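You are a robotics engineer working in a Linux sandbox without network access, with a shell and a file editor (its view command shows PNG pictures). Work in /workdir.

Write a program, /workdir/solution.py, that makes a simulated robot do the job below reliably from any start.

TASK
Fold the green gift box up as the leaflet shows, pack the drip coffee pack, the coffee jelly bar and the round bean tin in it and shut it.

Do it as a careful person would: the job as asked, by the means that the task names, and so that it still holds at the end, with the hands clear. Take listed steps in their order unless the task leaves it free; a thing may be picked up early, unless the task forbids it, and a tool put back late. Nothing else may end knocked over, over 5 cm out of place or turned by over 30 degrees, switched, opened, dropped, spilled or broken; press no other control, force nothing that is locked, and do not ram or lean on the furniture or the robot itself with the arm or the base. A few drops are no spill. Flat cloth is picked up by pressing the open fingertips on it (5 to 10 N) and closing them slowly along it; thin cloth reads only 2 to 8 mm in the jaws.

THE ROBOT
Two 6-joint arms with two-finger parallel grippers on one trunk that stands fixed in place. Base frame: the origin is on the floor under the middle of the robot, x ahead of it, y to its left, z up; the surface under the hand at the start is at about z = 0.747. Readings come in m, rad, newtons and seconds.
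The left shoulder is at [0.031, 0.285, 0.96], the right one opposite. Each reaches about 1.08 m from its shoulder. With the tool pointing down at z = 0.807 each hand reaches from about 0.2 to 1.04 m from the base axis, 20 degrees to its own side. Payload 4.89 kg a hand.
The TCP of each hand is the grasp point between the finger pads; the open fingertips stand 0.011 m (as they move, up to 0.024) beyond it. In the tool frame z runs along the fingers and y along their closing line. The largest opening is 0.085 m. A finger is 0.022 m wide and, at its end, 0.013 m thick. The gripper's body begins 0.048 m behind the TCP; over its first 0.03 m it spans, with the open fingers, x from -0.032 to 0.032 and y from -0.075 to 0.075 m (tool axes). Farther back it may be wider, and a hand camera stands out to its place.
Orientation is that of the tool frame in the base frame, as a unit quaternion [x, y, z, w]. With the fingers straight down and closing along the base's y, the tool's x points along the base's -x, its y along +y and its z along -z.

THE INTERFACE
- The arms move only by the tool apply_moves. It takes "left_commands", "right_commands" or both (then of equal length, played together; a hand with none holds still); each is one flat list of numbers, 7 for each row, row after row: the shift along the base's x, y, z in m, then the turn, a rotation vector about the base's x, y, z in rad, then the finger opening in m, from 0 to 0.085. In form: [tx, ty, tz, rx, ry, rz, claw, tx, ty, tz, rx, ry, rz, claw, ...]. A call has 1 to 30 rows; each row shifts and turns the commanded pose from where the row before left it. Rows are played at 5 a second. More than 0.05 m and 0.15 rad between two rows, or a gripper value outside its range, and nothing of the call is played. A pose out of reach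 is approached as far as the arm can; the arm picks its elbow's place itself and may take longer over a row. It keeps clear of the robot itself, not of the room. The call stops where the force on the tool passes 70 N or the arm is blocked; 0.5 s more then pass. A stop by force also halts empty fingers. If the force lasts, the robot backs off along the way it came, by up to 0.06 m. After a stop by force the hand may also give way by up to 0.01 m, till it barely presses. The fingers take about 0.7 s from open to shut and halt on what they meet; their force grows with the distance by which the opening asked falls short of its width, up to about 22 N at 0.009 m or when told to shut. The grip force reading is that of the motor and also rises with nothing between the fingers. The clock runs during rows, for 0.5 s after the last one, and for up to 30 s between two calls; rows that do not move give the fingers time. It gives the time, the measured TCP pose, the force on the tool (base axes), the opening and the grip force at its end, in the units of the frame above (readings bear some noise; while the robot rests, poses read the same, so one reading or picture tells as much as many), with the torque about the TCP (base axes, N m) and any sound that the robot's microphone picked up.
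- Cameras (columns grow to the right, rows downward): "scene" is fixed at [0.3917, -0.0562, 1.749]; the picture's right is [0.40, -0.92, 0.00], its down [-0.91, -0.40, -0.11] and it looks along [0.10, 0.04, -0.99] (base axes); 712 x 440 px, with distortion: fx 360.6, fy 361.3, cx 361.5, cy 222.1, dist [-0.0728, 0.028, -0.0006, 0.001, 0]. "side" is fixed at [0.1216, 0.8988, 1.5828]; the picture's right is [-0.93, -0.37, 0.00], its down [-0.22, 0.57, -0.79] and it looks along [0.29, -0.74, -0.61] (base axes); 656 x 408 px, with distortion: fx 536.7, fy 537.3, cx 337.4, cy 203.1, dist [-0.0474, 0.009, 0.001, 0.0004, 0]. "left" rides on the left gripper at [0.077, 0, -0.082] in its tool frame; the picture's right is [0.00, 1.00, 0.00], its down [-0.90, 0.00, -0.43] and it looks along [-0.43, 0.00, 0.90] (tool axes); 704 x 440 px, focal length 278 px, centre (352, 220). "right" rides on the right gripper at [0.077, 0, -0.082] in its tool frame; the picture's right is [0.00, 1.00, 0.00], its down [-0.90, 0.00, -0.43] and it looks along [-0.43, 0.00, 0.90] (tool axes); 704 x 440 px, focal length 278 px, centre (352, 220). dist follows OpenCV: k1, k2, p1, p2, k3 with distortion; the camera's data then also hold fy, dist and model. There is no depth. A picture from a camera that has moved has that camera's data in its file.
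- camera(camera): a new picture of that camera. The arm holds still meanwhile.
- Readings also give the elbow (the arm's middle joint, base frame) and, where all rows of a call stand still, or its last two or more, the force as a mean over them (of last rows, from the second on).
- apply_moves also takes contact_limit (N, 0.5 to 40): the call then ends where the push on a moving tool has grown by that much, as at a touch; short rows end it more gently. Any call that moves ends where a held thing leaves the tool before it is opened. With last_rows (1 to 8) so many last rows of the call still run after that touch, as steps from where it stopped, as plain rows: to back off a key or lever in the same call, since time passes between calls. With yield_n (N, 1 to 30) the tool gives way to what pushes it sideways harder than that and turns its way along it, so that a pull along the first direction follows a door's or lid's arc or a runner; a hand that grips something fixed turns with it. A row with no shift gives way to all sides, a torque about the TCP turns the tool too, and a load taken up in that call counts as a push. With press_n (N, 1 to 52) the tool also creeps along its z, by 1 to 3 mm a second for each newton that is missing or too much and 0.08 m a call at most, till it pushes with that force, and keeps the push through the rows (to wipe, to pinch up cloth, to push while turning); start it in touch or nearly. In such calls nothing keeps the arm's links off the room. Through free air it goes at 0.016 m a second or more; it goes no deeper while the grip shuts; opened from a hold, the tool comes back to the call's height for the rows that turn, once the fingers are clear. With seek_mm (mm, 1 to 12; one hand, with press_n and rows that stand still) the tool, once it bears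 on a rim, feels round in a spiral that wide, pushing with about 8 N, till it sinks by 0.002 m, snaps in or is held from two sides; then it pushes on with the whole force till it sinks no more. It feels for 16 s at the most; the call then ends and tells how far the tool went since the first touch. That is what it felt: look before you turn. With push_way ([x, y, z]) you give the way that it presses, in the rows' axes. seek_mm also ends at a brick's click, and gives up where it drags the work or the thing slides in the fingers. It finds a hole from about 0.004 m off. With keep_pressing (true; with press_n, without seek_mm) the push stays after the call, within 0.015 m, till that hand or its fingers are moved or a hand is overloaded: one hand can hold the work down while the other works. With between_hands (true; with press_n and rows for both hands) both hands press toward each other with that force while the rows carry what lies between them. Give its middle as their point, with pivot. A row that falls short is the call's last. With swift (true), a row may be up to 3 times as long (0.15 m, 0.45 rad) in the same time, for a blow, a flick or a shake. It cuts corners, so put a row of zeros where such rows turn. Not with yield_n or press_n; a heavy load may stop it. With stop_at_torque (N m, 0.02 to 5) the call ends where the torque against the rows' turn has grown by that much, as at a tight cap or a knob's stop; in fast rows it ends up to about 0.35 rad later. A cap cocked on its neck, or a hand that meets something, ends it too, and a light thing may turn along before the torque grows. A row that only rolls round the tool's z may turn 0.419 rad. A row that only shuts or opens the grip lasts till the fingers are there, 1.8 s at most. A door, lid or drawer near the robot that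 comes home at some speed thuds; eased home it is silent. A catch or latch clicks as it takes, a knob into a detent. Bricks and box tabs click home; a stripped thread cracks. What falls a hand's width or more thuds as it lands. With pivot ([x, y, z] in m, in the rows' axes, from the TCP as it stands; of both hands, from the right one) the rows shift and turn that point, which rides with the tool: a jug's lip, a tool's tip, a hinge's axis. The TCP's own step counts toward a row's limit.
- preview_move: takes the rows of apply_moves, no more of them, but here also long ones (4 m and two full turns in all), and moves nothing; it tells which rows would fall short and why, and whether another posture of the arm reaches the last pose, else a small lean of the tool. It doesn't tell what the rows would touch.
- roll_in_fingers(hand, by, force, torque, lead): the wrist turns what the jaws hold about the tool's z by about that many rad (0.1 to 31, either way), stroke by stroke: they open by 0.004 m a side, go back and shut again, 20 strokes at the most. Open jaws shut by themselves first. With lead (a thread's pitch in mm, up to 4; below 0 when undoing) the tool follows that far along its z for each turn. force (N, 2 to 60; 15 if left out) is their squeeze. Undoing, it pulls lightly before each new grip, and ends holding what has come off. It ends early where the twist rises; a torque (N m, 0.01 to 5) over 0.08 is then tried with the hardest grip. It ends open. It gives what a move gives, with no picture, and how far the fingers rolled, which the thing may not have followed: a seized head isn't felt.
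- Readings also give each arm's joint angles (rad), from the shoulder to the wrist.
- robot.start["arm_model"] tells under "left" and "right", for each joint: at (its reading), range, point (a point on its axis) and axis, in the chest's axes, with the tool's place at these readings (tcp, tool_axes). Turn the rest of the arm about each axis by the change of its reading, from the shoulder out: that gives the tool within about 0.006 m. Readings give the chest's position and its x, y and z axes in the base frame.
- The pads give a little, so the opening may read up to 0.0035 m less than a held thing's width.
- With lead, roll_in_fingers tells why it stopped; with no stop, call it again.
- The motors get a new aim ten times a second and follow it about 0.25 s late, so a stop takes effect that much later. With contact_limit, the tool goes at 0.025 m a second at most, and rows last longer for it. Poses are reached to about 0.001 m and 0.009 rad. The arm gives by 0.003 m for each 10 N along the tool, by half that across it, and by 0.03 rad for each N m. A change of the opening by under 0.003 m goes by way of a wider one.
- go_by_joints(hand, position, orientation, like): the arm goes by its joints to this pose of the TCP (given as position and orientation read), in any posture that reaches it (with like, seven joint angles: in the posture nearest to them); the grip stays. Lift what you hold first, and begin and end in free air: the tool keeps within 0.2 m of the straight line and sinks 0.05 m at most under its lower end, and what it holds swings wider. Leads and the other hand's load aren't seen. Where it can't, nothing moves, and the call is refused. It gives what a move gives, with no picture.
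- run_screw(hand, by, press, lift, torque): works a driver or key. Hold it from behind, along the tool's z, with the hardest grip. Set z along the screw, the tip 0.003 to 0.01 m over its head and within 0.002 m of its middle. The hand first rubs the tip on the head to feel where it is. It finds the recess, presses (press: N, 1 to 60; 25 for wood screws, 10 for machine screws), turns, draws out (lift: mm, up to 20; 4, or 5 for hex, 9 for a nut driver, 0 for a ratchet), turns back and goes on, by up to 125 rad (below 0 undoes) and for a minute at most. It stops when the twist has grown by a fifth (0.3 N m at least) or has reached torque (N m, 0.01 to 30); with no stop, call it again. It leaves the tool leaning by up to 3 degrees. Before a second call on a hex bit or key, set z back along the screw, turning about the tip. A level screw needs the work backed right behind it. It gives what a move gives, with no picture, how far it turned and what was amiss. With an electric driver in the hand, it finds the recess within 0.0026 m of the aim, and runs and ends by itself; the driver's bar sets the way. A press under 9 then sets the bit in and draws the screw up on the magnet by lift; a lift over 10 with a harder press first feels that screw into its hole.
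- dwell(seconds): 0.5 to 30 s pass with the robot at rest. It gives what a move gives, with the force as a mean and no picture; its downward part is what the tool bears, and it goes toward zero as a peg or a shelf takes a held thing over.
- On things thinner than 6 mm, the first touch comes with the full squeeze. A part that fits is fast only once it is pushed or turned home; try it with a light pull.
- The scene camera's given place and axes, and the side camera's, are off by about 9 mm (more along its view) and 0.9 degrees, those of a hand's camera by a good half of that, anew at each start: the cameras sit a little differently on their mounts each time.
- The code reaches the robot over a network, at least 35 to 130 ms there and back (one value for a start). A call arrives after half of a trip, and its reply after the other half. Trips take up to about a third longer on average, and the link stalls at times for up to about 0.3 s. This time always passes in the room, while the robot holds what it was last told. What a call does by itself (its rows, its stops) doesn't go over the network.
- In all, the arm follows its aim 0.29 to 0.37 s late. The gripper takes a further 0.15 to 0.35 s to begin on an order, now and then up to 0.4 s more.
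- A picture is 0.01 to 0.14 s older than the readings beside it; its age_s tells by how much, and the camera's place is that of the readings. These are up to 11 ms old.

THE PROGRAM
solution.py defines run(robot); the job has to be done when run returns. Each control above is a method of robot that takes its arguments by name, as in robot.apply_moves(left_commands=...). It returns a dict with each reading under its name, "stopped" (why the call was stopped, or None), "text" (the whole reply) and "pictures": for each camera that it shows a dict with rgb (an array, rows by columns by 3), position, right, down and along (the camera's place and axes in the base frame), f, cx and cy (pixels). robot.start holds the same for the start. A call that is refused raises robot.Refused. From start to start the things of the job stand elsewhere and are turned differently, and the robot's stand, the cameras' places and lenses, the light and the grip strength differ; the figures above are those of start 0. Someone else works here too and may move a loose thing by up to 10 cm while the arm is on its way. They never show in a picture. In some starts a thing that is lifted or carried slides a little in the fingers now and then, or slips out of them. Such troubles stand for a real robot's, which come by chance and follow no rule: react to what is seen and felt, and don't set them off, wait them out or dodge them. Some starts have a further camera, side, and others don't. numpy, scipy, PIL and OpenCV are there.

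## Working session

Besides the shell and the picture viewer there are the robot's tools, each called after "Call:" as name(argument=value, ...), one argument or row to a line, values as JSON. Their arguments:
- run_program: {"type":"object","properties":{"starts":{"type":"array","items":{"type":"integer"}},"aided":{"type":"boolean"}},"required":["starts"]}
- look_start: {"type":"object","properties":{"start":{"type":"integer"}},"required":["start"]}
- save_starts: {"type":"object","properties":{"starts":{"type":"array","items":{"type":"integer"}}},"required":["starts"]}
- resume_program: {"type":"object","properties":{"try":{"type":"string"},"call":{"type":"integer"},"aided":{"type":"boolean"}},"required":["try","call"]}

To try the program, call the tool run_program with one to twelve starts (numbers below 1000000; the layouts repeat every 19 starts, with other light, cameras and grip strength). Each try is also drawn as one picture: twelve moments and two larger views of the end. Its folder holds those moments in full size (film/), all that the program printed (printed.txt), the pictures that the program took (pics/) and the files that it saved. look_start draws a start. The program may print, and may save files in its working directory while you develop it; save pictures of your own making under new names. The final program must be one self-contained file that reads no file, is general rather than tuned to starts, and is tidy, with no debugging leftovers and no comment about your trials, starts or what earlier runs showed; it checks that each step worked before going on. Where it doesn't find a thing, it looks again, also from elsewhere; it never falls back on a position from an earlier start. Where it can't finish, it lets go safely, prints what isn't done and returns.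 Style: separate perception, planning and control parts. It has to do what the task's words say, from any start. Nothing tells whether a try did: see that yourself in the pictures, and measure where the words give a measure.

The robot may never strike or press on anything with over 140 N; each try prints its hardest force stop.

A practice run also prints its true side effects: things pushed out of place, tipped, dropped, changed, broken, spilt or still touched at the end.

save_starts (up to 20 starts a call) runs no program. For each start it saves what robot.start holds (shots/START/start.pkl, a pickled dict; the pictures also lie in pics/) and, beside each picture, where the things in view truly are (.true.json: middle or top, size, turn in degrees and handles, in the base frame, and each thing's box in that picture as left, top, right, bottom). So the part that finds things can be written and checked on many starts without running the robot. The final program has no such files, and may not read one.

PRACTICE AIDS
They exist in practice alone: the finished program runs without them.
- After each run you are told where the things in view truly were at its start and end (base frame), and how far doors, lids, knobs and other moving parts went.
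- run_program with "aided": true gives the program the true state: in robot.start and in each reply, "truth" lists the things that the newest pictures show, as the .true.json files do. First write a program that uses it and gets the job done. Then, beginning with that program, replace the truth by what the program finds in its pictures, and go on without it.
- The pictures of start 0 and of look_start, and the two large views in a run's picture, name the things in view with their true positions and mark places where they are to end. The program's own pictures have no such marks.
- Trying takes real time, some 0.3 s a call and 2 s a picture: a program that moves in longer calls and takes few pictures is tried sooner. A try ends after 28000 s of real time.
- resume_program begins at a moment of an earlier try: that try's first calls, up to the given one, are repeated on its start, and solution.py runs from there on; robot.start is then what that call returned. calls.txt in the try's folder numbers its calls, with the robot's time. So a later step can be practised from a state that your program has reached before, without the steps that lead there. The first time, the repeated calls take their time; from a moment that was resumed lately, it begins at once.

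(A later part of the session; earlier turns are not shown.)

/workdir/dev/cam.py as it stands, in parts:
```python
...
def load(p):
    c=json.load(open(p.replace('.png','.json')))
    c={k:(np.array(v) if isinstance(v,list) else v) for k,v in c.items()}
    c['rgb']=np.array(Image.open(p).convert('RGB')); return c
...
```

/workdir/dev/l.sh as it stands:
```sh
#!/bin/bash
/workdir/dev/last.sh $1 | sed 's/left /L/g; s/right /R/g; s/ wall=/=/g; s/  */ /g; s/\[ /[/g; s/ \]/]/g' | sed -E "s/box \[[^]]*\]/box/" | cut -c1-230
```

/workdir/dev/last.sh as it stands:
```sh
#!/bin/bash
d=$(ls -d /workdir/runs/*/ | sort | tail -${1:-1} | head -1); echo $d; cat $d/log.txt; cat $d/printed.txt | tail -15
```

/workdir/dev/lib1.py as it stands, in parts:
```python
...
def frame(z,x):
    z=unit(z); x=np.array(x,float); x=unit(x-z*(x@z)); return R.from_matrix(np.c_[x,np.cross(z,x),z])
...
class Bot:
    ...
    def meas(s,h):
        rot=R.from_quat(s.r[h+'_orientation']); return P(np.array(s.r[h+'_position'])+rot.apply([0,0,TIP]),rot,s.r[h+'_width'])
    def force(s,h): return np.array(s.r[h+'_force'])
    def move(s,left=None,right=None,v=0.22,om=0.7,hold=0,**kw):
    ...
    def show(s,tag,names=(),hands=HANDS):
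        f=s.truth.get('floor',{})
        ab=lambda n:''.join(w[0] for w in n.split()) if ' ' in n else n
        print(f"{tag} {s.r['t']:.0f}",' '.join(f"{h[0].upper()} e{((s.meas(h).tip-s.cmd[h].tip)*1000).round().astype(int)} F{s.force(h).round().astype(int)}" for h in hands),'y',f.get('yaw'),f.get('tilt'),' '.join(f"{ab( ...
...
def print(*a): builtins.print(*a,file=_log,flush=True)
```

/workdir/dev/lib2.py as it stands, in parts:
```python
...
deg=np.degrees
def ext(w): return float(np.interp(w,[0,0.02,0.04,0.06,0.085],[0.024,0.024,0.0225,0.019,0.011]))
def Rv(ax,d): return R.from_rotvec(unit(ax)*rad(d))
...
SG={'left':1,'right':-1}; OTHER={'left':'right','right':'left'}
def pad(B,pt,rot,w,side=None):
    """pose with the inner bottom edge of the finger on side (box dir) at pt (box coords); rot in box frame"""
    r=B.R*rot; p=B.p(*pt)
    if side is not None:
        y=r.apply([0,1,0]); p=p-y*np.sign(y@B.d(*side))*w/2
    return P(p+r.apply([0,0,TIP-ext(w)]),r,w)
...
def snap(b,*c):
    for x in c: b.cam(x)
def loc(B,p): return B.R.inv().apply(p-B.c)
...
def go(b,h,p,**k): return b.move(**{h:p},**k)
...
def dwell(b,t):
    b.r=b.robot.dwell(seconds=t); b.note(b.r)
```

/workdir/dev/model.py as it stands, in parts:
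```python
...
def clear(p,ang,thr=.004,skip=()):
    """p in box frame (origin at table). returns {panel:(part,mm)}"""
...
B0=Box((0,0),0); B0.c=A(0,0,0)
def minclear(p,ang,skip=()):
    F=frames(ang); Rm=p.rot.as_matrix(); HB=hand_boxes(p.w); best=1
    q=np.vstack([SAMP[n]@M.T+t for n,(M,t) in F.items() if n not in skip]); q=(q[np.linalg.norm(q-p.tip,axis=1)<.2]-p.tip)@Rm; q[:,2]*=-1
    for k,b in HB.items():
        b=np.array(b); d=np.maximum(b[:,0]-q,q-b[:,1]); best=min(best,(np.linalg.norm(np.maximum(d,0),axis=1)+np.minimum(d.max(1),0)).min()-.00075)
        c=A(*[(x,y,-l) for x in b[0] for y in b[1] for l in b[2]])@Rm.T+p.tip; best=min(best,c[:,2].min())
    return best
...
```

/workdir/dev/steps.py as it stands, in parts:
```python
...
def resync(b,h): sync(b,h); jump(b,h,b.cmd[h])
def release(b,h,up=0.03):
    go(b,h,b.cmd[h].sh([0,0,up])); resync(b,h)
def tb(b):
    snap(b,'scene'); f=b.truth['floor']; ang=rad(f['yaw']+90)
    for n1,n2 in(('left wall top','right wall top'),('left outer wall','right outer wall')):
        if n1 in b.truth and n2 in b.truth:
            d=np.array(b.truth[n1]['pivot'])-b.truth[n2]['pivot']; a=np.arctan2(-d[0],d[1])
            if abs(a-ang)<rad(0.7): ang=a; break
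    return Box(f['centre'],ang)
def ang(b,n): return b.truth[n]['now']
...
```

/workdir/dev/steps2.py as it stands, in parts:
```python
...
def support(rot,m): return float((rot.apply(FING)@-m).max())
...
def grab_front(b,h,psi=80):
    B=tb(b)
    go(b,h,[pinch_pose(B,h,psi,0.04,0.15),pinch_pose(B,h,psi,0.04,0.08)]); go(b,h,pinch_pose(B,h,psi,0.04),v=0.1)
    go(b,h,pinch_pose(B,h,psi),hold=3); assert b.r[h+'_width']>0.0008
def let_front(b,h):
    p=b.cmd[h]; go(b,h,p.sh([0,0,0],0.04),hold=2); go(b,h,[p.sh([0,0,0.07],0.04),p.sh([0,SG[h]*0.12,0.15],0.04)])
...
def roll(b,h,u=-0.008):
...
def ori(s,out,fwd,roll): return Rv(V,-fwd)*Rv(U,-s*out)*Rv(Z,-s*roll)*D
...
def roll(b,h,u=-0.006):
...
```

```bash
cd /workdir; dev/l.sh
```

```text
/workdir/runs/028_start15/
on 229 R e[0 0 0] F[0 0 4] y -78.0 0 fw=89 bw=64 rfe=86 rbe=82 rlw=0
[0.0338 -0.0905 0.0546]
drag 231 R e[0 0 0] F[0 1 4] y -78.0 0 fw=89 bw=64 rfe=86 rbe=83 rlw=-5
[0.0219 -0.09 0.056] [0.08, -0.23, 0.01]
drag 233 R e[0 0 0] F[2 0 6] y -78.0 0 fw=89 bw=64 rfe=86 rbe=86 rlw=-10
[0.0098 -0.0899 0.0554] [0.1, -0.27, -0.03]
drag 234 R e[0 0 0] F[0 1 4] y -79.0 0 fw=89 bw=64 rfe=86 rbe=89 rlw=-7
[-0.0025 -0.0902 0.0552] [0.01, -0.1, 0.03]
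held 237 R e[0 0 0] F[0 0 11] y -79.0 0 fw=89 bw=64 rfe=86 rbe=89 rlw=-6
[-0.0024 -0.0901 0.0547] [0.07, -0.07, 0.0]
let 241 L e[0 -1 0] F[0 0 0] R e[1 0 0] F[-1 -2 13] y -79.0 0 fw=89 bw=86
c 248 L e[-1 0 1] F[0 0 0] y -78.0 0 fw=90 bw=86 lfe=90 lbe=90 low=90 lwt=87 liw=15 llw=0
d 250 L e[0 1 0] F[0 0 1] y -78.0 0 fw=90 bw=86 lfe=90 lbe=89 low=89 lwt=101 liw=25 llw=0
e 251 L e[-1 0 1] F[0 0 1] y -78.0 0 fw=90 bw=86 lfe=90 lbe=90 low=90 lwt=104 liw=45 llw=0
f 253 L e[-1 0 1] F[-1 -1 2] y -78.0 0 fw=90 bw=86 lfe=90 lbe=90 low=90 lwt=103 liw=59 llw=0
0.0204
g 254 L e[0 -2 4] F[1 -2 9] y -78.0 0 fw=90 bw=86 lfe=90 lbe=89 low=89 lwt=92 liw=76 llw=0
0.0169
STOP stopped in row 4 (Lhand): the held thing Lthe tool; the commanded pose is now the measured one
 >> stopped in row 4 (Lhand): the held thing Lthe tool; the commanded pose is now the measured one
h 256 L e[0 0 0] F[1 -1 0] y -78.0 0 fw=90 bw=86 lfe=90 lbe=90 low=90 lwt=86 liw=94 llw=0
0.0071
shut 258 L e[0 0 0] F[1 -1 0] y -78.0 0 fw=90 bw=86 lfe=90 lbe=90 low=90 lwt=87 liw=94 llw=0
0.0067
end 261 L e[1 1 0] F[1 1 1] y -78.0 0 fw=91 bw=87 lfe=90 lbe=90 low=90 lwt=87 liw=92 llw=0
```

```bash
cd /workdir
cat > dev/steps3.py <<'E'
exec(open('/workdir/dev/steps2.py').read())
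LN=['back wall','lid','tuck flap','left lid wing','right lid wing']
def pack(b,h,name,wid,v,push=None,depth=0.015):
    snap(b,'scene','left','right'); B=tb(b); t=b.truth[name]; c=A(*t['centre']); a=rad(t['yaw']); a=(a-B.ang+np.pi/2)%np.pi-np.pi/2+B.ang
    if 'tin' in name: a=B.ang
    G=Box(c,a); top=t['size'][2]; z=top-depth; w=min(0.085,wid+0.025)
    go(b,h,[pad(G,(0,0,0.18),D,w),pad(G,(0,0,0.04),D,w)]); go(b,h,pad(G,(0,0,z+ext(wid)-ext(w)),D,w),v=0.1)
    p=b.cmd[h]; go(b,h,p.sh([0,0,0],0.0),hold=3); print(name,t['size'],b.r[h+'_width'])
    at=lambda v,z,w=0.0: P(pad(B,(0,v,z),D,wid).tip,B.R*D,w)
    go(b,h,[b.cmd[h].sh([0,0,0.14]),at(v,0.14),at(v,z+0.02)]); print(b.force(h))
    go(b,h,at(v,z+0.001),v=0.04,contact_limit=4); print(loc(B,b.meas(h).tip))
    go(b,h,b.cmd[h].sh([0,0,0],wid+0.005),hold=2); go(b,h,b.cmd[h].sh([0,0,0.035]),v=0.1)
    if push is not None:
        s=np.sign(push); f=lambda v,z: pad(B,(0,v-s*(wid/2+0.013),z),D,0)
        go(b,h,[f(v-s*0.004,0.045),f(v-s*0.004,0.006)],v=0.1); go(b,h,f(push,0.006),v=0.05); go(b,h,[f(push-s*0.003,0.006),f(push-s*0.003,0.05)],v=0.1)
    go(b,h,[b.cmd[h].sh([0,0,0.1]),pad(B,(-0.05,SG[h]*0.25,0.22),D,0.085)]); resync(b,h); snap(b,'scene'); print(name,loc(B,A(*b.truth[name]['centre'])),b.truth[name]['yaw']-deg(B.ang))
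HG=A(0.0594,0,0.0647)
def lidax(phi): f=rad(phi); return A(-np.sin(f),0,np.cos(f)),A(-np.cos(f),0,-np.sin(f))
def tuck_pinch(B,h,phi=-4,tau=0,w=0.0,r=0.03,lean=25):
    s=SG[h]; a,n=lidax(phi); rr=Rv(V,-(phi+tau))
    return pad(B,HG+a*0.11+V*s*0.03+rr.apply([0,0,r]),rr*Rv(U,-s*lean)*frame((0,0,-1),(0,s,0)),w)
def wing_pose(B,s,phi,om,r=0.036,d=0.068,lean=50):
    a,n=lidax(phi); w=rad(om); rot=ori(s,lean,0,90); m=-n*np.cos(w)+s*V*np.sin(w)
    return pad(B,HG+a*d+s*V*0.0825+(s*V*np.cos(w)+n*np.sin(w))*r+m*(support(rot,m)+0.00075),rot,0)
def park(b,B,h): return pad(B,(-0.03,SG[h]*0.25,0.25),D,0)
def wing(b,h,tuck=False):
    s=SG[h]; o=OTHER[h]; B=tb(b)
    go(b,o,[park(b,B,o).sh([0,0,0.05]),tuck_pinch(B,o,w=0.07,r=0.1),tuck_pinch(B,o,w=0.07)]); go(b,o,tuck_pinch(B,o),hold=3); print(b.r[o+'_width'])
    p=[wing_pose(B,s,-4,om) for om in(-20,0,22,45,67,90,110)]
    go(b,h,[park(b,B,h),p[0].sh(B.d(0,s*0.06,0.02)),p[0]]); go(b,h,p[1:],v=0.1); dwell(b,3); snap(b,'scene'); b.show('wing',LN)
    go(b,h,[p[-2],p[-3],p[-4].sh(B.d(0,s*0.02,0)),p[-4].sh(B.d(0,s*0.08,0.03))])
    if tuck:
        go(b,o,[tuck_pinch(B,o,f,t) for f,t in((-6,25),(-10,50),(-14,75),(-18,100),(-20,115))],v=0.12); dwell(b,4); snap(b,'scene'); b.show('tuck',LN)
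        go(b,o,[tuck_pinch(B,o,f,t) for f,t in((-15,95),(-8,65))],v=0.12)
    a=(-8,65) if tuck else (-4,0)
    go(b,o,tuck_pinch(B,o,*a,w=0.05),hold=2); go(b,o,[tuck_pinch(B,o,*a,w=0.05,r=0.1),park(b,B,o)]); snap(b,'scene'); b.show('free',LN)
def enter(b):
    B=tb(b); two=lambda q,**k: b.move(*[[wing_pose(B,SG[h],*x).sh(B.d(0,SG[h]*dv,0)) for *x,dv in q] for h in HANDS],**k)
    two([(-4,50,0.07),(-4,50,0.012)])
    two([(-4,50,0),(-4,67,0),(-4,85,0),(-4,102,0)],v=0.06); b.show('in',LN)
    two([(f,102,0) for f in(8,20,32)],v=0.06); snap(b,'scene'); b.show('32',LN)
    two([(f,100,0) for f in(40,48)],v=0.06); dwell(b,5); snap(b,'scene'); b.show('48',LN)
    two([(48,85,0.004),(48,80,0.07)],v=0.1); snap(b,'scene'); b.show('free',LN)
    b.move(*[park(b,B,h) for h in HANDS])
def lid_finger(B,h,phi,gap=0,d=0.075):
    s=SG[h]; a,n=lidax(phi); rot=ori(s,30,0,90)
    return pad(B,HG+a*d+s*V*0.04-n*(support(rot,-n)+0.00075+gap),rot,0)
def tuck_finger(B,h,phi,tau,gap=0,r=0.033):
    s=SG[h]; a,n=lidax(phi); t,m=lidax(phi+tau); rot=Rv(Z,-s*35)*Rv(V,-55)*frame((0,0,-1),(1,0,0))
    rot=ori(s,35,45,0)
    return pad(B,HG+a*0.11+t*r+s*V*0.025-m*(support(rot,-m)+0.00075+gap),rot,0)
def shut(b):
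    B=tb(b); h,o=HANDS; f0=ang(b,'lid')+ang(b,'back wall')-90; t0=ang(b,'tuck flap')
    b.move([tuck_finger(B,h,f0,t0,0.06),tuck_finger(B,h,f0,t0,0.008)],[lid_finger(B,o,f0,0.05),lid_finger(B,o,f0,0.008)])
    two=lambda q,**k: b.move([tuck_finger(B,h,f,t,0,r) for f,t,r in q],[lid_finger(B,o,f) for f,t,r in q],**k)
    two([(f0,t0,0.033),(f0,85,0.033),(max(f0,40),105,0.033),(48,118,0.033)],v=0.06); snap(b,'scene'); b.show('48',LN)
    two([(56,117,0.032),(63,114,0.029),(69,108,0.022)],v=0.05); snap(b,'scene'); b.show('69',LN)
    go(b,h,[b.cmd[h].sh(B.d(-0.03,0,0.01)),park(b,B,h)])
    go(b,o,[lid_finger(B,o,f) for f in(78,87)],v=0.05); go(b,o,b.cmd[o],hold=5,press_n=5,push_way=[0,0,-1],keep_pressing=True); dwell(b,8); b.show('down',LN)
    release(b,o); go(b,o,park(b,B,o)); snap(b,'scene'); b.show('free',LN); dwell(b,10); snap(b,'scene'); b.show('free',LN)
E
cat > /tmp/t.py <<'E'
exec(open('/workdir/dev/steps3.py').read()); exec(open('/workdir/dev/model.py').read())
base=dict(front=90,back=87,**{s+k:v for s in 'LR' for k,v in dict(fe=90,be=90,out=90,top=88,**{'in':92}).items()})
for f,om in((-4,-20),(-4,0),(-4,45),(-4,90),(-4,110),(20,102),(48,100)): p=wing_pose(B0,1,f,om); print(f,om,p.tip.round(3),clear(p,dict(base,lid=f+3,Lwing=max(om,0),tuck=0),.008))
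for f,t in((-4,0),(-14,75),(-20,115)): p=tuck_pinch(B0,'left',f,t); print(f,t,p.tip.round(3),clear(p,dict(base,lid=f+3,Lwing=55,Rwing=55,tuck=t),.008))
for f,t,r in((32,60,.033),(32,85,.033),(48,118,.033),(63,114,.029),(69,108,.022)):
    a=dict(base,lid=f+3,Lwing=88,Rwing=88,tuck=t); p=tuck_finger(B0,'left',f,t,0,r); q=lid_finger(B0,'right',f); print(f,t,p.tip.round(3),clear(p,a,.008),'|',q.tip.round(3),clear(q,a,.008))
E
python3 /tmp/t.py; tail -3 runs/028_start15/calls.txt
```

```text
-4 -20 [0.102 0.107 0.13 ] 
-4 0 [0.08  0.118 0.131] Lwing:fin-+0.9
-4 45 [0.047 0.116 0.134] Lwing:fin--0.2
-4 90 [0.028 0.09  0.135] Lwing:tip++0.2
-4 110 [0.027 0.079 0.135] Lwing:tip++0.2
20 102 [0.001 0.084 0.116] Lwing:tip++0.3
48 100 [-0.016  0.086  0.083] Lwing:tip++0.1
-4 0 [0.069 0.03  0.204] tuck:tip--0.8
-14 75 [0.06  0.03  0.186] tuck:fin--0.8
-20 115 [0.067 0.03  0.165] tuck:tip--0.8
32 60 [-0.032  0.025  0.168] tuck:tip++0.6 | [ 0.029 -0.04   0.134] lid:fin++0.4 tuck:knu++6.6
32 85 [-0.032  0.025  0.15 ] tuck:tip++0.7 | [ 0.029 -0.04   0.134] lid:fin++0.4 tuck:knu++6.6
48 118 [-0.04   0.025  0.109] tuck:tip++1.0 | [ 0.01  -0.04   0.122] lid:tip++0.6
63 114 [-0.051  0.025  0.086] tuck:tip++0.8 | [-0.004 -0.04   0.106] lid:tip++0.1
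69 108 [-0.055  0.025  0.083] tuck:tip++0.8 | [-0.008 -0.04   0.099] lid:tip++0.4
144 261.2 s apply_moves
145 261.2 s camera
146 261.3 s camera
```

```bash
cd /workdir; cat > solution.py <<'E'
exec(open('/workdir/dev/steps3.py').read())
def run(robot):
    b=Bot(robot); B=tb(b); L,Rr='left','right'
    go(b,Rr,b.cmd[Rr].sh([0,0,0.05])); resync(b,Rr); go(b,Rr,[b.cmd[Rr].sh(B.d(-0.03,-0.03,0.06)),park(b,B,Rr)])
    grab_front(b,L,89); roll(b,Rr); print(b.r.keys()); go(b,Rr,park(b,B,Rr)); let_front(b,L); go(b,L,park(b,B,L))
    pack(b,L,'drip coffee pack',0.052,0.015,0.050); pack(b,L,'coffee jelly bar',0.032,-0.03,-0.060); pack(b,Rr,'round bean tin',0.055,-0.01,depth=0.012)
    wing(b,L); wing(b,Rr,True); enter(b); shut(b)
E
```

```text
(no output)
```

Call:
resume_program(
  try="runs/028_start15",
  call=146,
  aided=true,
)

```text
start 15: the program ran to its end; ended at 478 s after 130 calls; force stops 0; side effects: trap leaflet was pushed out of place; picture: runs/029_start15/film.png
truly, at the start (base frame, m): green gift box middle [0.583, 0.046, 0.748], turned -78.0 degrees; drip coffee pack middle [0.548, 0.461, 0.758], turned -125.0 degrees; green gift box inside top [0.587, 0.047, 0.749], turned -78.0 degrees; coffee jelly bar middle [0.465, 0.262, 0.757], turned -102.0 degrees; round bean tin middle [0.531, -0.242, 0.758], turned 24.0 degrees; green gift box right front ear middle [0.521, -0.082, 0.748], turned to -0.0 degrees (shut 90.0, open 0.0); green gift box right outer wall middle [0.608, -0.074, 0.748], turned to -0.0 degrees (shut 90.0, open 0.0); green gift box right wall top middle [0.615, -0.108, 0.748], turned to 0.0 degrees (shut 90.0, open 0.0); green gift box right inner wall middle [0.622, -0.141, 0.748], turned to 0.0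 degrees (shut 90.0, open 0.0); green gift box front wall middle [0.497, 0.028, 0.748], turned to 0.0 degrees (shut 90.0, open 0.0); green gift box right back ear middle [0.691, -0.047, 0.748], turned to 0.0 degrees (shut 90.0, open 0.0); green gift box back wall middle [0.669, 0.064, 0.748], turned to -0.0 degrees (shut 90.0, open 0.0); green gift box left inner wall middle [0.544, 0.233, 0.748], turned to 0.0 degrees (shut 90.0, open 0.0); green gift box right lid wing middle [0.777, -0.023, 0.748], turned to 0.0 degrees (shut 90.0, open 0.0); green gift box left front ear middle [0.475, 0.14, 0.748], turned to -0.0 degrees (shut 90.0, open 0.0); green gift box left wall top middle [0.551, 0.2, 0.748], turned to 0.0 degrees (shut 90.0, open 0.0)
truly, at the end (base frame, m): green gift box middle [0.568, 0.051, 0.748], turned -118.0 degrees; drip coffee pack middle [0.594, 0.098, 0.76], turned 149.0 degrees; green gift box inside top [0.572, 0.049, 0.749], turned -118.0 degrees; coffee jelly bar middle [0.543, 0.001, 0.759], turned 150.0 degrees; round bean tin middle [0.565, 0.041, 0.76], turned -16.0 degrees; green gift box left lid wing middle [0.636, 0.122, 0.864], turned to 60.3 degrees (shut 90.0, open 0.0); green gift box right lid wing middle [0.547, -0.043, 0.864], turned to 63.1 degrees (shut 90.0, open 0.0); green gift box tuck flap middle [0.579, 0.046, 0.928], turned to 66.7 degrees (shut 90.0, open 0.0); green gift box left wall top middle [0.61, 0.129, 0.812], turned to 91.5 degrees (shut 90.0, open 0.0); green gift box left front ear middle [0.58, 0.145, 0.78], turned to 89.5 degrees (shut 90.0, open 0.0); green gift box lid middle [0.61, 0.029, 0.866], turned to 6.7 degrees (shut 90.0, open 0.0); green gift box left outer wall middle [0.611, 0.131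, 0.78], turned to 89.6 degrees (shut 90.0, open 0.0); green gift box left inner wall middle [0.609, 0.127, 0.78], turned to 88.6 degrees (shut 90.0, open 0.0); green gift box right wall top middle [0.527, -0.027, 0.812], turned to 91.1 degrees (shut 90.0, open 0.0); green gift box right back ear middle [0.554, -0.041, 0.778], turned to 89.5 degrees (shut 90.0, open 0.0); green gift box left back ear middle [0.637, 0.115, 0.778], turned to 89.5 degrees (shut 90.0, open 0.0)
truly, parts that move: green gift box right front ear turns from 90 (shut) to 0 (open) degrees: -0 at the start, -0 to 89.7 on the way, 89.5 at the end; green gift box right outer wall turns from 90 (shut) to 0 (open) degrees: -0 at the start, -0 to 90.2 on the way, 89.6 at the end; green gift box right wall top turns from 90 (shut) to 0 (open) degrees: 0 at the start, 0 to 96.4 on the way, 91.1 at the end; green gift box right inner wall turns from 90 (shut) to 0 (open) degrees: 0 at the start, 0 to 97.9 on the way, 89 at the end; green gift box front wall turns from 90 (shut) to 0 (open) degrees: 0 at the start, 0 to 90.8 on the way, 85.6 at the end; green gift box right back ear turns from 90 (shut) to 0 (open) degrees: 0 at the start, 0 to 90.5 on the way, 89.5 at the end; green gift box back wall turns from 90 (shut) to 0 (open) degrees: -0 at the start, -0 to 91.2 on the way, 91.2 at the end; green gift box left inner wall turns from 90 (shut) to 0 (open) degrees: 0 at the start, 0 to 93.7 on the way, 88.6 at the end
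```

```bash
cd /workdir; dev/l.sh
```

```text
/workdir/runs/029_start15/
c 280 R e[-1 0 0] F[0 0 1] y -78.0 0 fw=89 bw=84 rfe=90 rbe=90 row=90 rwt=87 riw=16 rlw=-1
d 282 R e[0 0 0] F[-1 0 1] y -78.0 0 fw=89 bw=84 rfe=90 rbe=90 row=90 rwt=92 riw=36 rlw=-1
e 283 R e[-1 0 1] F[0 1 1] y -78.0 0 fw=89 bw=84 rfe=90 rbe=90 row=90 rwt=94 riw=55 rlw=-1
f 285 R e[-1 0 1] F[0 0 0] y -78.0 0 fw=89 bw=84 rfe=90 rbe=90 row=90 rwt=96 riw=69 rlw=-1
0.0195
g 286 R e[-1 2 4] F[-3 2 8] y -78.0 0 fw=89 bw=84 rfe=90 rbe=89 row=89 rwt=85 riw=85 rlw=-1
0.0146
STOP stopped in row 4 (Rhand): the held thing Lthe tool; the commanded pose is now the measured one
 >> stopped in row 4 (Rhand): the held thing Lthe tool; the commanded pose is now the measured one
h 288 R e[0 0 0] F[0 0 0] y -78.0 0 fw=89 bw=84 rfe=90 rbe=90 row=90 rwt=81 riw=98 rlw=-1
0.0076
shut 290 R e[0 0 0] F[1 0 0] y -78.0 0 fw=89 bw=84 rfe=90 rbe=90 row=90 rwt=83 riw=97 rlw=-1
0.0064
end 293 R e[-1 0 1] F[0 0 0] y -78.0 0 fw=89 bw=84 rfe=90 rbe=90 row=90 rwt=83 riw=96 rlw=-1
dict_keys(['stopped', 'text', 't', 'left_position', 'left_orientation', 'left_force', 'left_moment', 'left_width', 'left_grasp_force', 'left_joint angles', 'left_elbow', 'right_position', 'right_orientation', 'right_force', 'right
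drip coffee pack [0.085, 0.052, 0.022] 0.0512
[0.1 0.2 -0.3]
[0.0006 0.0142 0.0045]
drip coffee pack [0.0029 0.0506 0.013] -182.35828505931764
coffee jelly bar [0.09, 0.032, 0.02] 0.0317
[0.4 -0.2 -0.5]
[-0.0014 -0.0294 0.0063]
coffee jelly bar [-0.0035 -0.0596 0.012] -183.05078488340956
round bean tin [0.055, 0.055, 0.022] 0.055
[0.6 0.4 -0.4]
[0.0005 -0.0113 0.0196]
round bean tin [-0.0004 -0.0112 0.013] 9.708651237133381
0.0021
wing 379 L e[0 0 0] F[0 1 1] R e[0 1 0] F[1 -3 0] y -77.0 0 bw=85 lid=0 tf=-0 llw=108 rlw=-1
free 386 L e[0 1 0] F[0 0 0] R e[-1 -1 0] F[0 -1 1] y -77.0 0 bw=84 lid=1 tf=0 llw=61 rlw=-1
0.0021
wing 403 L e[0 1 0] F[0 1 0] R e[0 0 0] F[0 -2 0] y -78.0 0 bw=85 lid=0 tf=1 llw=61 rlw=110
STOP stopped in row 14 (Lhand): the arm was blocked (forearm on something outside); the commanded pose is now the measured one
 >> the Lforearm leant on something, up to 82 N
 >> hardest press of base, trunk or arm so far: 43 N
 >> stopped in row 14 (Lhand): the arm was blocked (forearm on something outside); the commanded pose is now the measured one
tuck 413 L e[0 0 0] F[0 1 0] R e[0 1 0] F[0 1 1] y -78.0 1 bw=90 lid=6 tf=85 llw=61 rlw=61
 >> the Lforearm leant on something, up to 23 N
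 >> hardest press of base, trunk or arm so far: 43 N
 >> hardest press of base, trunk or arm so far: 43 N
 >> hardest press of base, trunk or arm so far: 43 N
free 420 L e[0 0 -1] F[0 0 0] R e[0 1 0] F[0 0 0] y -77.0 0 bw=91 lid=2 tf=47 llw=61 rlw=61
 >> hardest press of base, trunk or arm so far: 43 N
 >> hardest press of base, trunk or arm so far: 43 N
in 426 L e[1 1 -1] F[-1 3 0] R e[1 0 0] F[2 -3 -1] y -77.0 0 bw=91 lid=2 tf=47 llw=112 rlw=120
 >> hardest press of base, trunk or arm so far: 43 N
32 428 L e[1 1 0] F[0 1 0] R e[0 1 0] F[1 -1 0] y -77.0 0 bw=91 lid=2 tf=47 llw=96 rlw=99
 >> hardest press of base, trunk or arm so far: 43 N
48 434 L e[1 0 0] F[0 -1 0] R e[0 1 0] F[0 0 0] y -77.0 0 bw=91 lid=2 tf=47 llw=62 rlw=64
 >> hardest press of base, trunk or arm so far: 43 N
free 436 L e[1 1 -1] F[0 1 0] R e[0 0 0] F[1 0 1] y -77.0 0 bw=91 lid=2 tf=47 llw=62 rlw=64
 >> hardest press of base, trunk or arm so far: 43 N
 >> hardest press of base, trunk or arm so far: 43 N
 >> heard: click, click, click, click
 >> hardest press of base, trunk or arm so far: 43 N
48 446 L e[1 0 0] F[0 1 1] R e[0 1 1] F[1 0 2] y -102.0 0 bw=91 lid=19 tf=130 llw=60 rlw=63
 >> hardest press of base, trunk or arm so far: 43 N
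69 448 L e[2 0 0] F[0 0 -1] R e[0 0 1] F[1 0 1] y -112.0 0 bw=91 lid=12 tf=67 llw=60 rlw=63
 >> hardest press of base, trunk or arm so far: 43 N
 >> hardest press of base, trunk or arm so far: 43 N
 >> hardest press of base, trunk or arm so far: 43 N
down 462 L e[1 0 0] F[0 0 1] R e[0 0 -15] F[1 -1 0] y -118.0 0 bw=91 lid=8 tf=67 llw=60 rlw=63
 >> hardest press of base, trunk or arm so far: 43 N
 >> hardest press of base, trunk or arm so far: 43 N
free 467 L e[1 0 0] F[0 0 0] R e[0 0 -1] F[0 0 1] y -118.0 0 bw=91 lid=7 tf=67 llw=60 rlw=63
free 478 L e[1 0 0] F[0 0 0] R e[0 0 -1] F[0 0 0] y -118.0 0 bw=91 lid=7 tf=67 llw=60 rlw=63
```

```bash
cd /workdir
cat dev/reach.py; python3 -c "
import pickle; s=pickle.load(open('shots/15/start.pkl','rb')); import json; print(json.dumps(s['arm_model']['left'])); print(s['left_joint angles'],s['left_elbow'],s['left_position'],s['chest position'],s['chest axes'])"; ls runs/029_start15/film
```

```text
import numpy as np
def reach(h,tcp,rot):
    """returns (shoulder-wrist distance [max .815], joint5, joint6)"""
    M=rot.as_matrix(); p=np.array(tcp,float); x,z=M[:,0].copy(),M[:,2].copy()
    if h=='left':
        m=np.array([1,-1,1]); p=p*m; x=x*m; z=z*m
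    W=p-0.242*z-np.array([0.06,-0.42,0.96]); r=np.hypot(W[0],W[1])
    q1=np.arctan2(W[1],W[0])-np.arcsin(0.134/r); n=np.array([-np.sin(q1),np.cos(q1),0]); e=np.array([np.cos(q1),np.sin(q1),0])
    a5=np.cross(z,n); a5/=np.linalg.norm(a5)   # outward for tool down
    w1=W-0.1*a5; d=np.hypot(w1@e,w1[2])
    q5=np.arccos(z@n); q6=np.arctan2(np.cross(-a5,x)@z,-a5@x)
    return round(d,3),round(q5,2),round(q6,2)
{"at": [-0.21607, -0.00576, 0.0, 1.85179, 1.84603, 1.5708, -0.21607], "range": [[-2.96706, 2.96706], [-1.65806, 1.95477], [0.0, 0.0], [0.03491, 2.86234], [-1.15192, 4.76475], [-2.96706, 2.96706], [-3.05433, 3.05433]], "point": [[0.06, 0.42, 0.0], [0.0896, 0.2852, 0.0], [0.0896, 0.2852, 0.0], [0.0591, 0.4126, 0.425], [0.4276, 0.4935, 0.3185], [0.4548, 0.3695, 0.3185], [0.5525, 0.3909, 0.2185]], "axis": [[0.0, 0.0, -1.0], [-0.2145, 0.9767, 0.0], [0.0, 0.0, 0.0], [-0.2145, 0.9767, 0.0], [0.2145, -0.9767, 0.0], [0.9767, 0.2145, 0.0], [0.0, 0.0, 1.0]], "slides": [false, false, false, false, false, false, false], "tcp": [0.5525, 0.3909, 0.0764], "tool_axes": [[-1.0, 0.0, 0.0], [0.0, 1.0, 0.0], [0.0, 0.0, -1.0]]}
[-0.216, -0.005, 0.0, 1.852, 1.847, 1.571, -0.216] [0.06, 0.4129, 1.3852] [0.5524, 0.3909, 1.0363] [0.0, 0.0001, 0.96] [[1.0, 0.0, 0.0], [0.0, 1.0, 0.0], [0.0, 0.0, 1.0]]
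00_217s.png
01_254s.png
02_280s.png
03_301s.png
04_323s.png
05_346s.png
06_363s.png
07_386s.png
08_420s.png
09_434s.png
10_448s.png
11_478s.png
```

View /workdir/runs/029_start15/film.png

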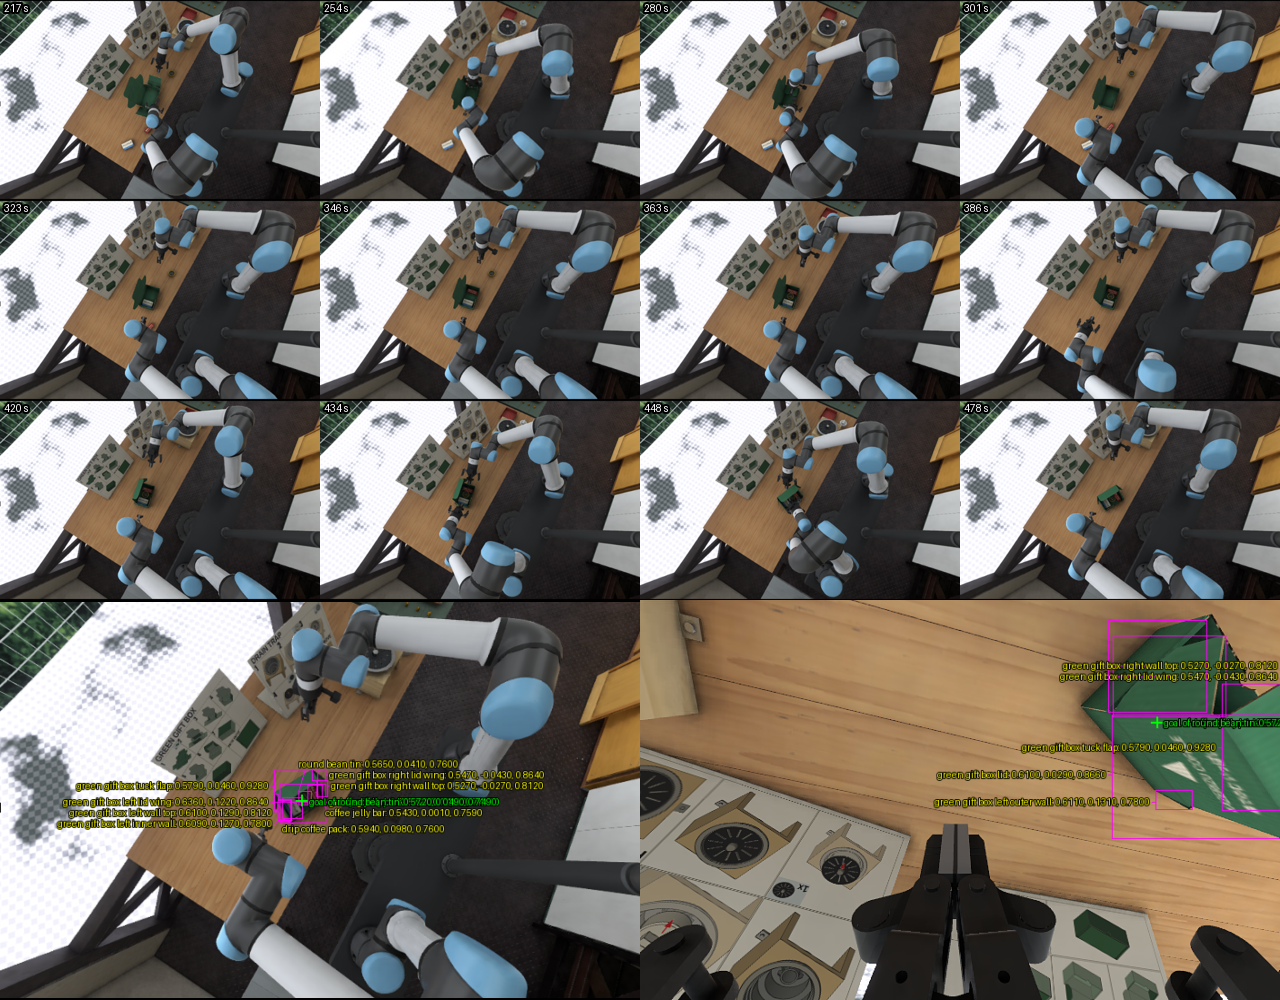

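```bash
cd /workdir; ls; ls dev runs; wc -l dev/*.py; cat solution.py
```

```text
dev
pics
runs
shots
solution.py
start0
dev:
cam.py
l.sh
last.sh
lib0.py
lib1.py
lib2.py
m.png
m2.png
model.py
mont.py
ortho.png
reach.py
scenes0.png
scenes1.png
scenes2.png
scenes3.png
steps.py
steps2.py
steps3.py
sum.py

runs:
002_start0
003_start0
004_start0
005_start1
006_start9
007_start9
008_start9
009_start9
010_start9
011_start0
012_start2
013_start2
014_start15
015_start15
016_start15
017_start15
018_start15
019_start15
020_start15
021_start15
022_start15
023_start15
024_start15
025_start15
026_start15
027_start15
028_start15
029_start15
   10 dev/cam.py
   19 dev/lib0.py
   80 dev/lib1.py
   48 dev/lib2.py
   62 dev/model.py
   11 dev/mont.py
   12 dev/reach.py
   93 dev/steps.py
   96 dev/steps2.py
   60 dev/steps3.py
   19 dev/sum.py
  510 total
exec(open('/workdir/dev/steps3.py').read())
def run(robot):
    b=Bot(robot); B=tb(b); L,Rr='left','right'
    go(b,Rr,b.cmd[Rr].sh([0,0,0.05])); resync(b,Rr); go(b,Rr,[b.cmd[Rr].sh(B.d(-0.03,-0.03,0.06)),park(b,B,Rr)])
    grab_front(b,L,89); roll(b,Rr); print(b.r.keys()); go(b,Rr,park(b,B,Rr)); let_front(b,L); go(b,L,park(b,B,L))
    pack(b,L,'drip coffee pack',0.052,0.015,0.050); pack(b,L,'coffee jelly bar',0.032,-0.03,-0.060); pack(b,Rr,'round bean tin',0.055,-0.01,depth=0.012)
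    wing(b,L); wing(b,Rr,True); enter(b); shut(b)
```

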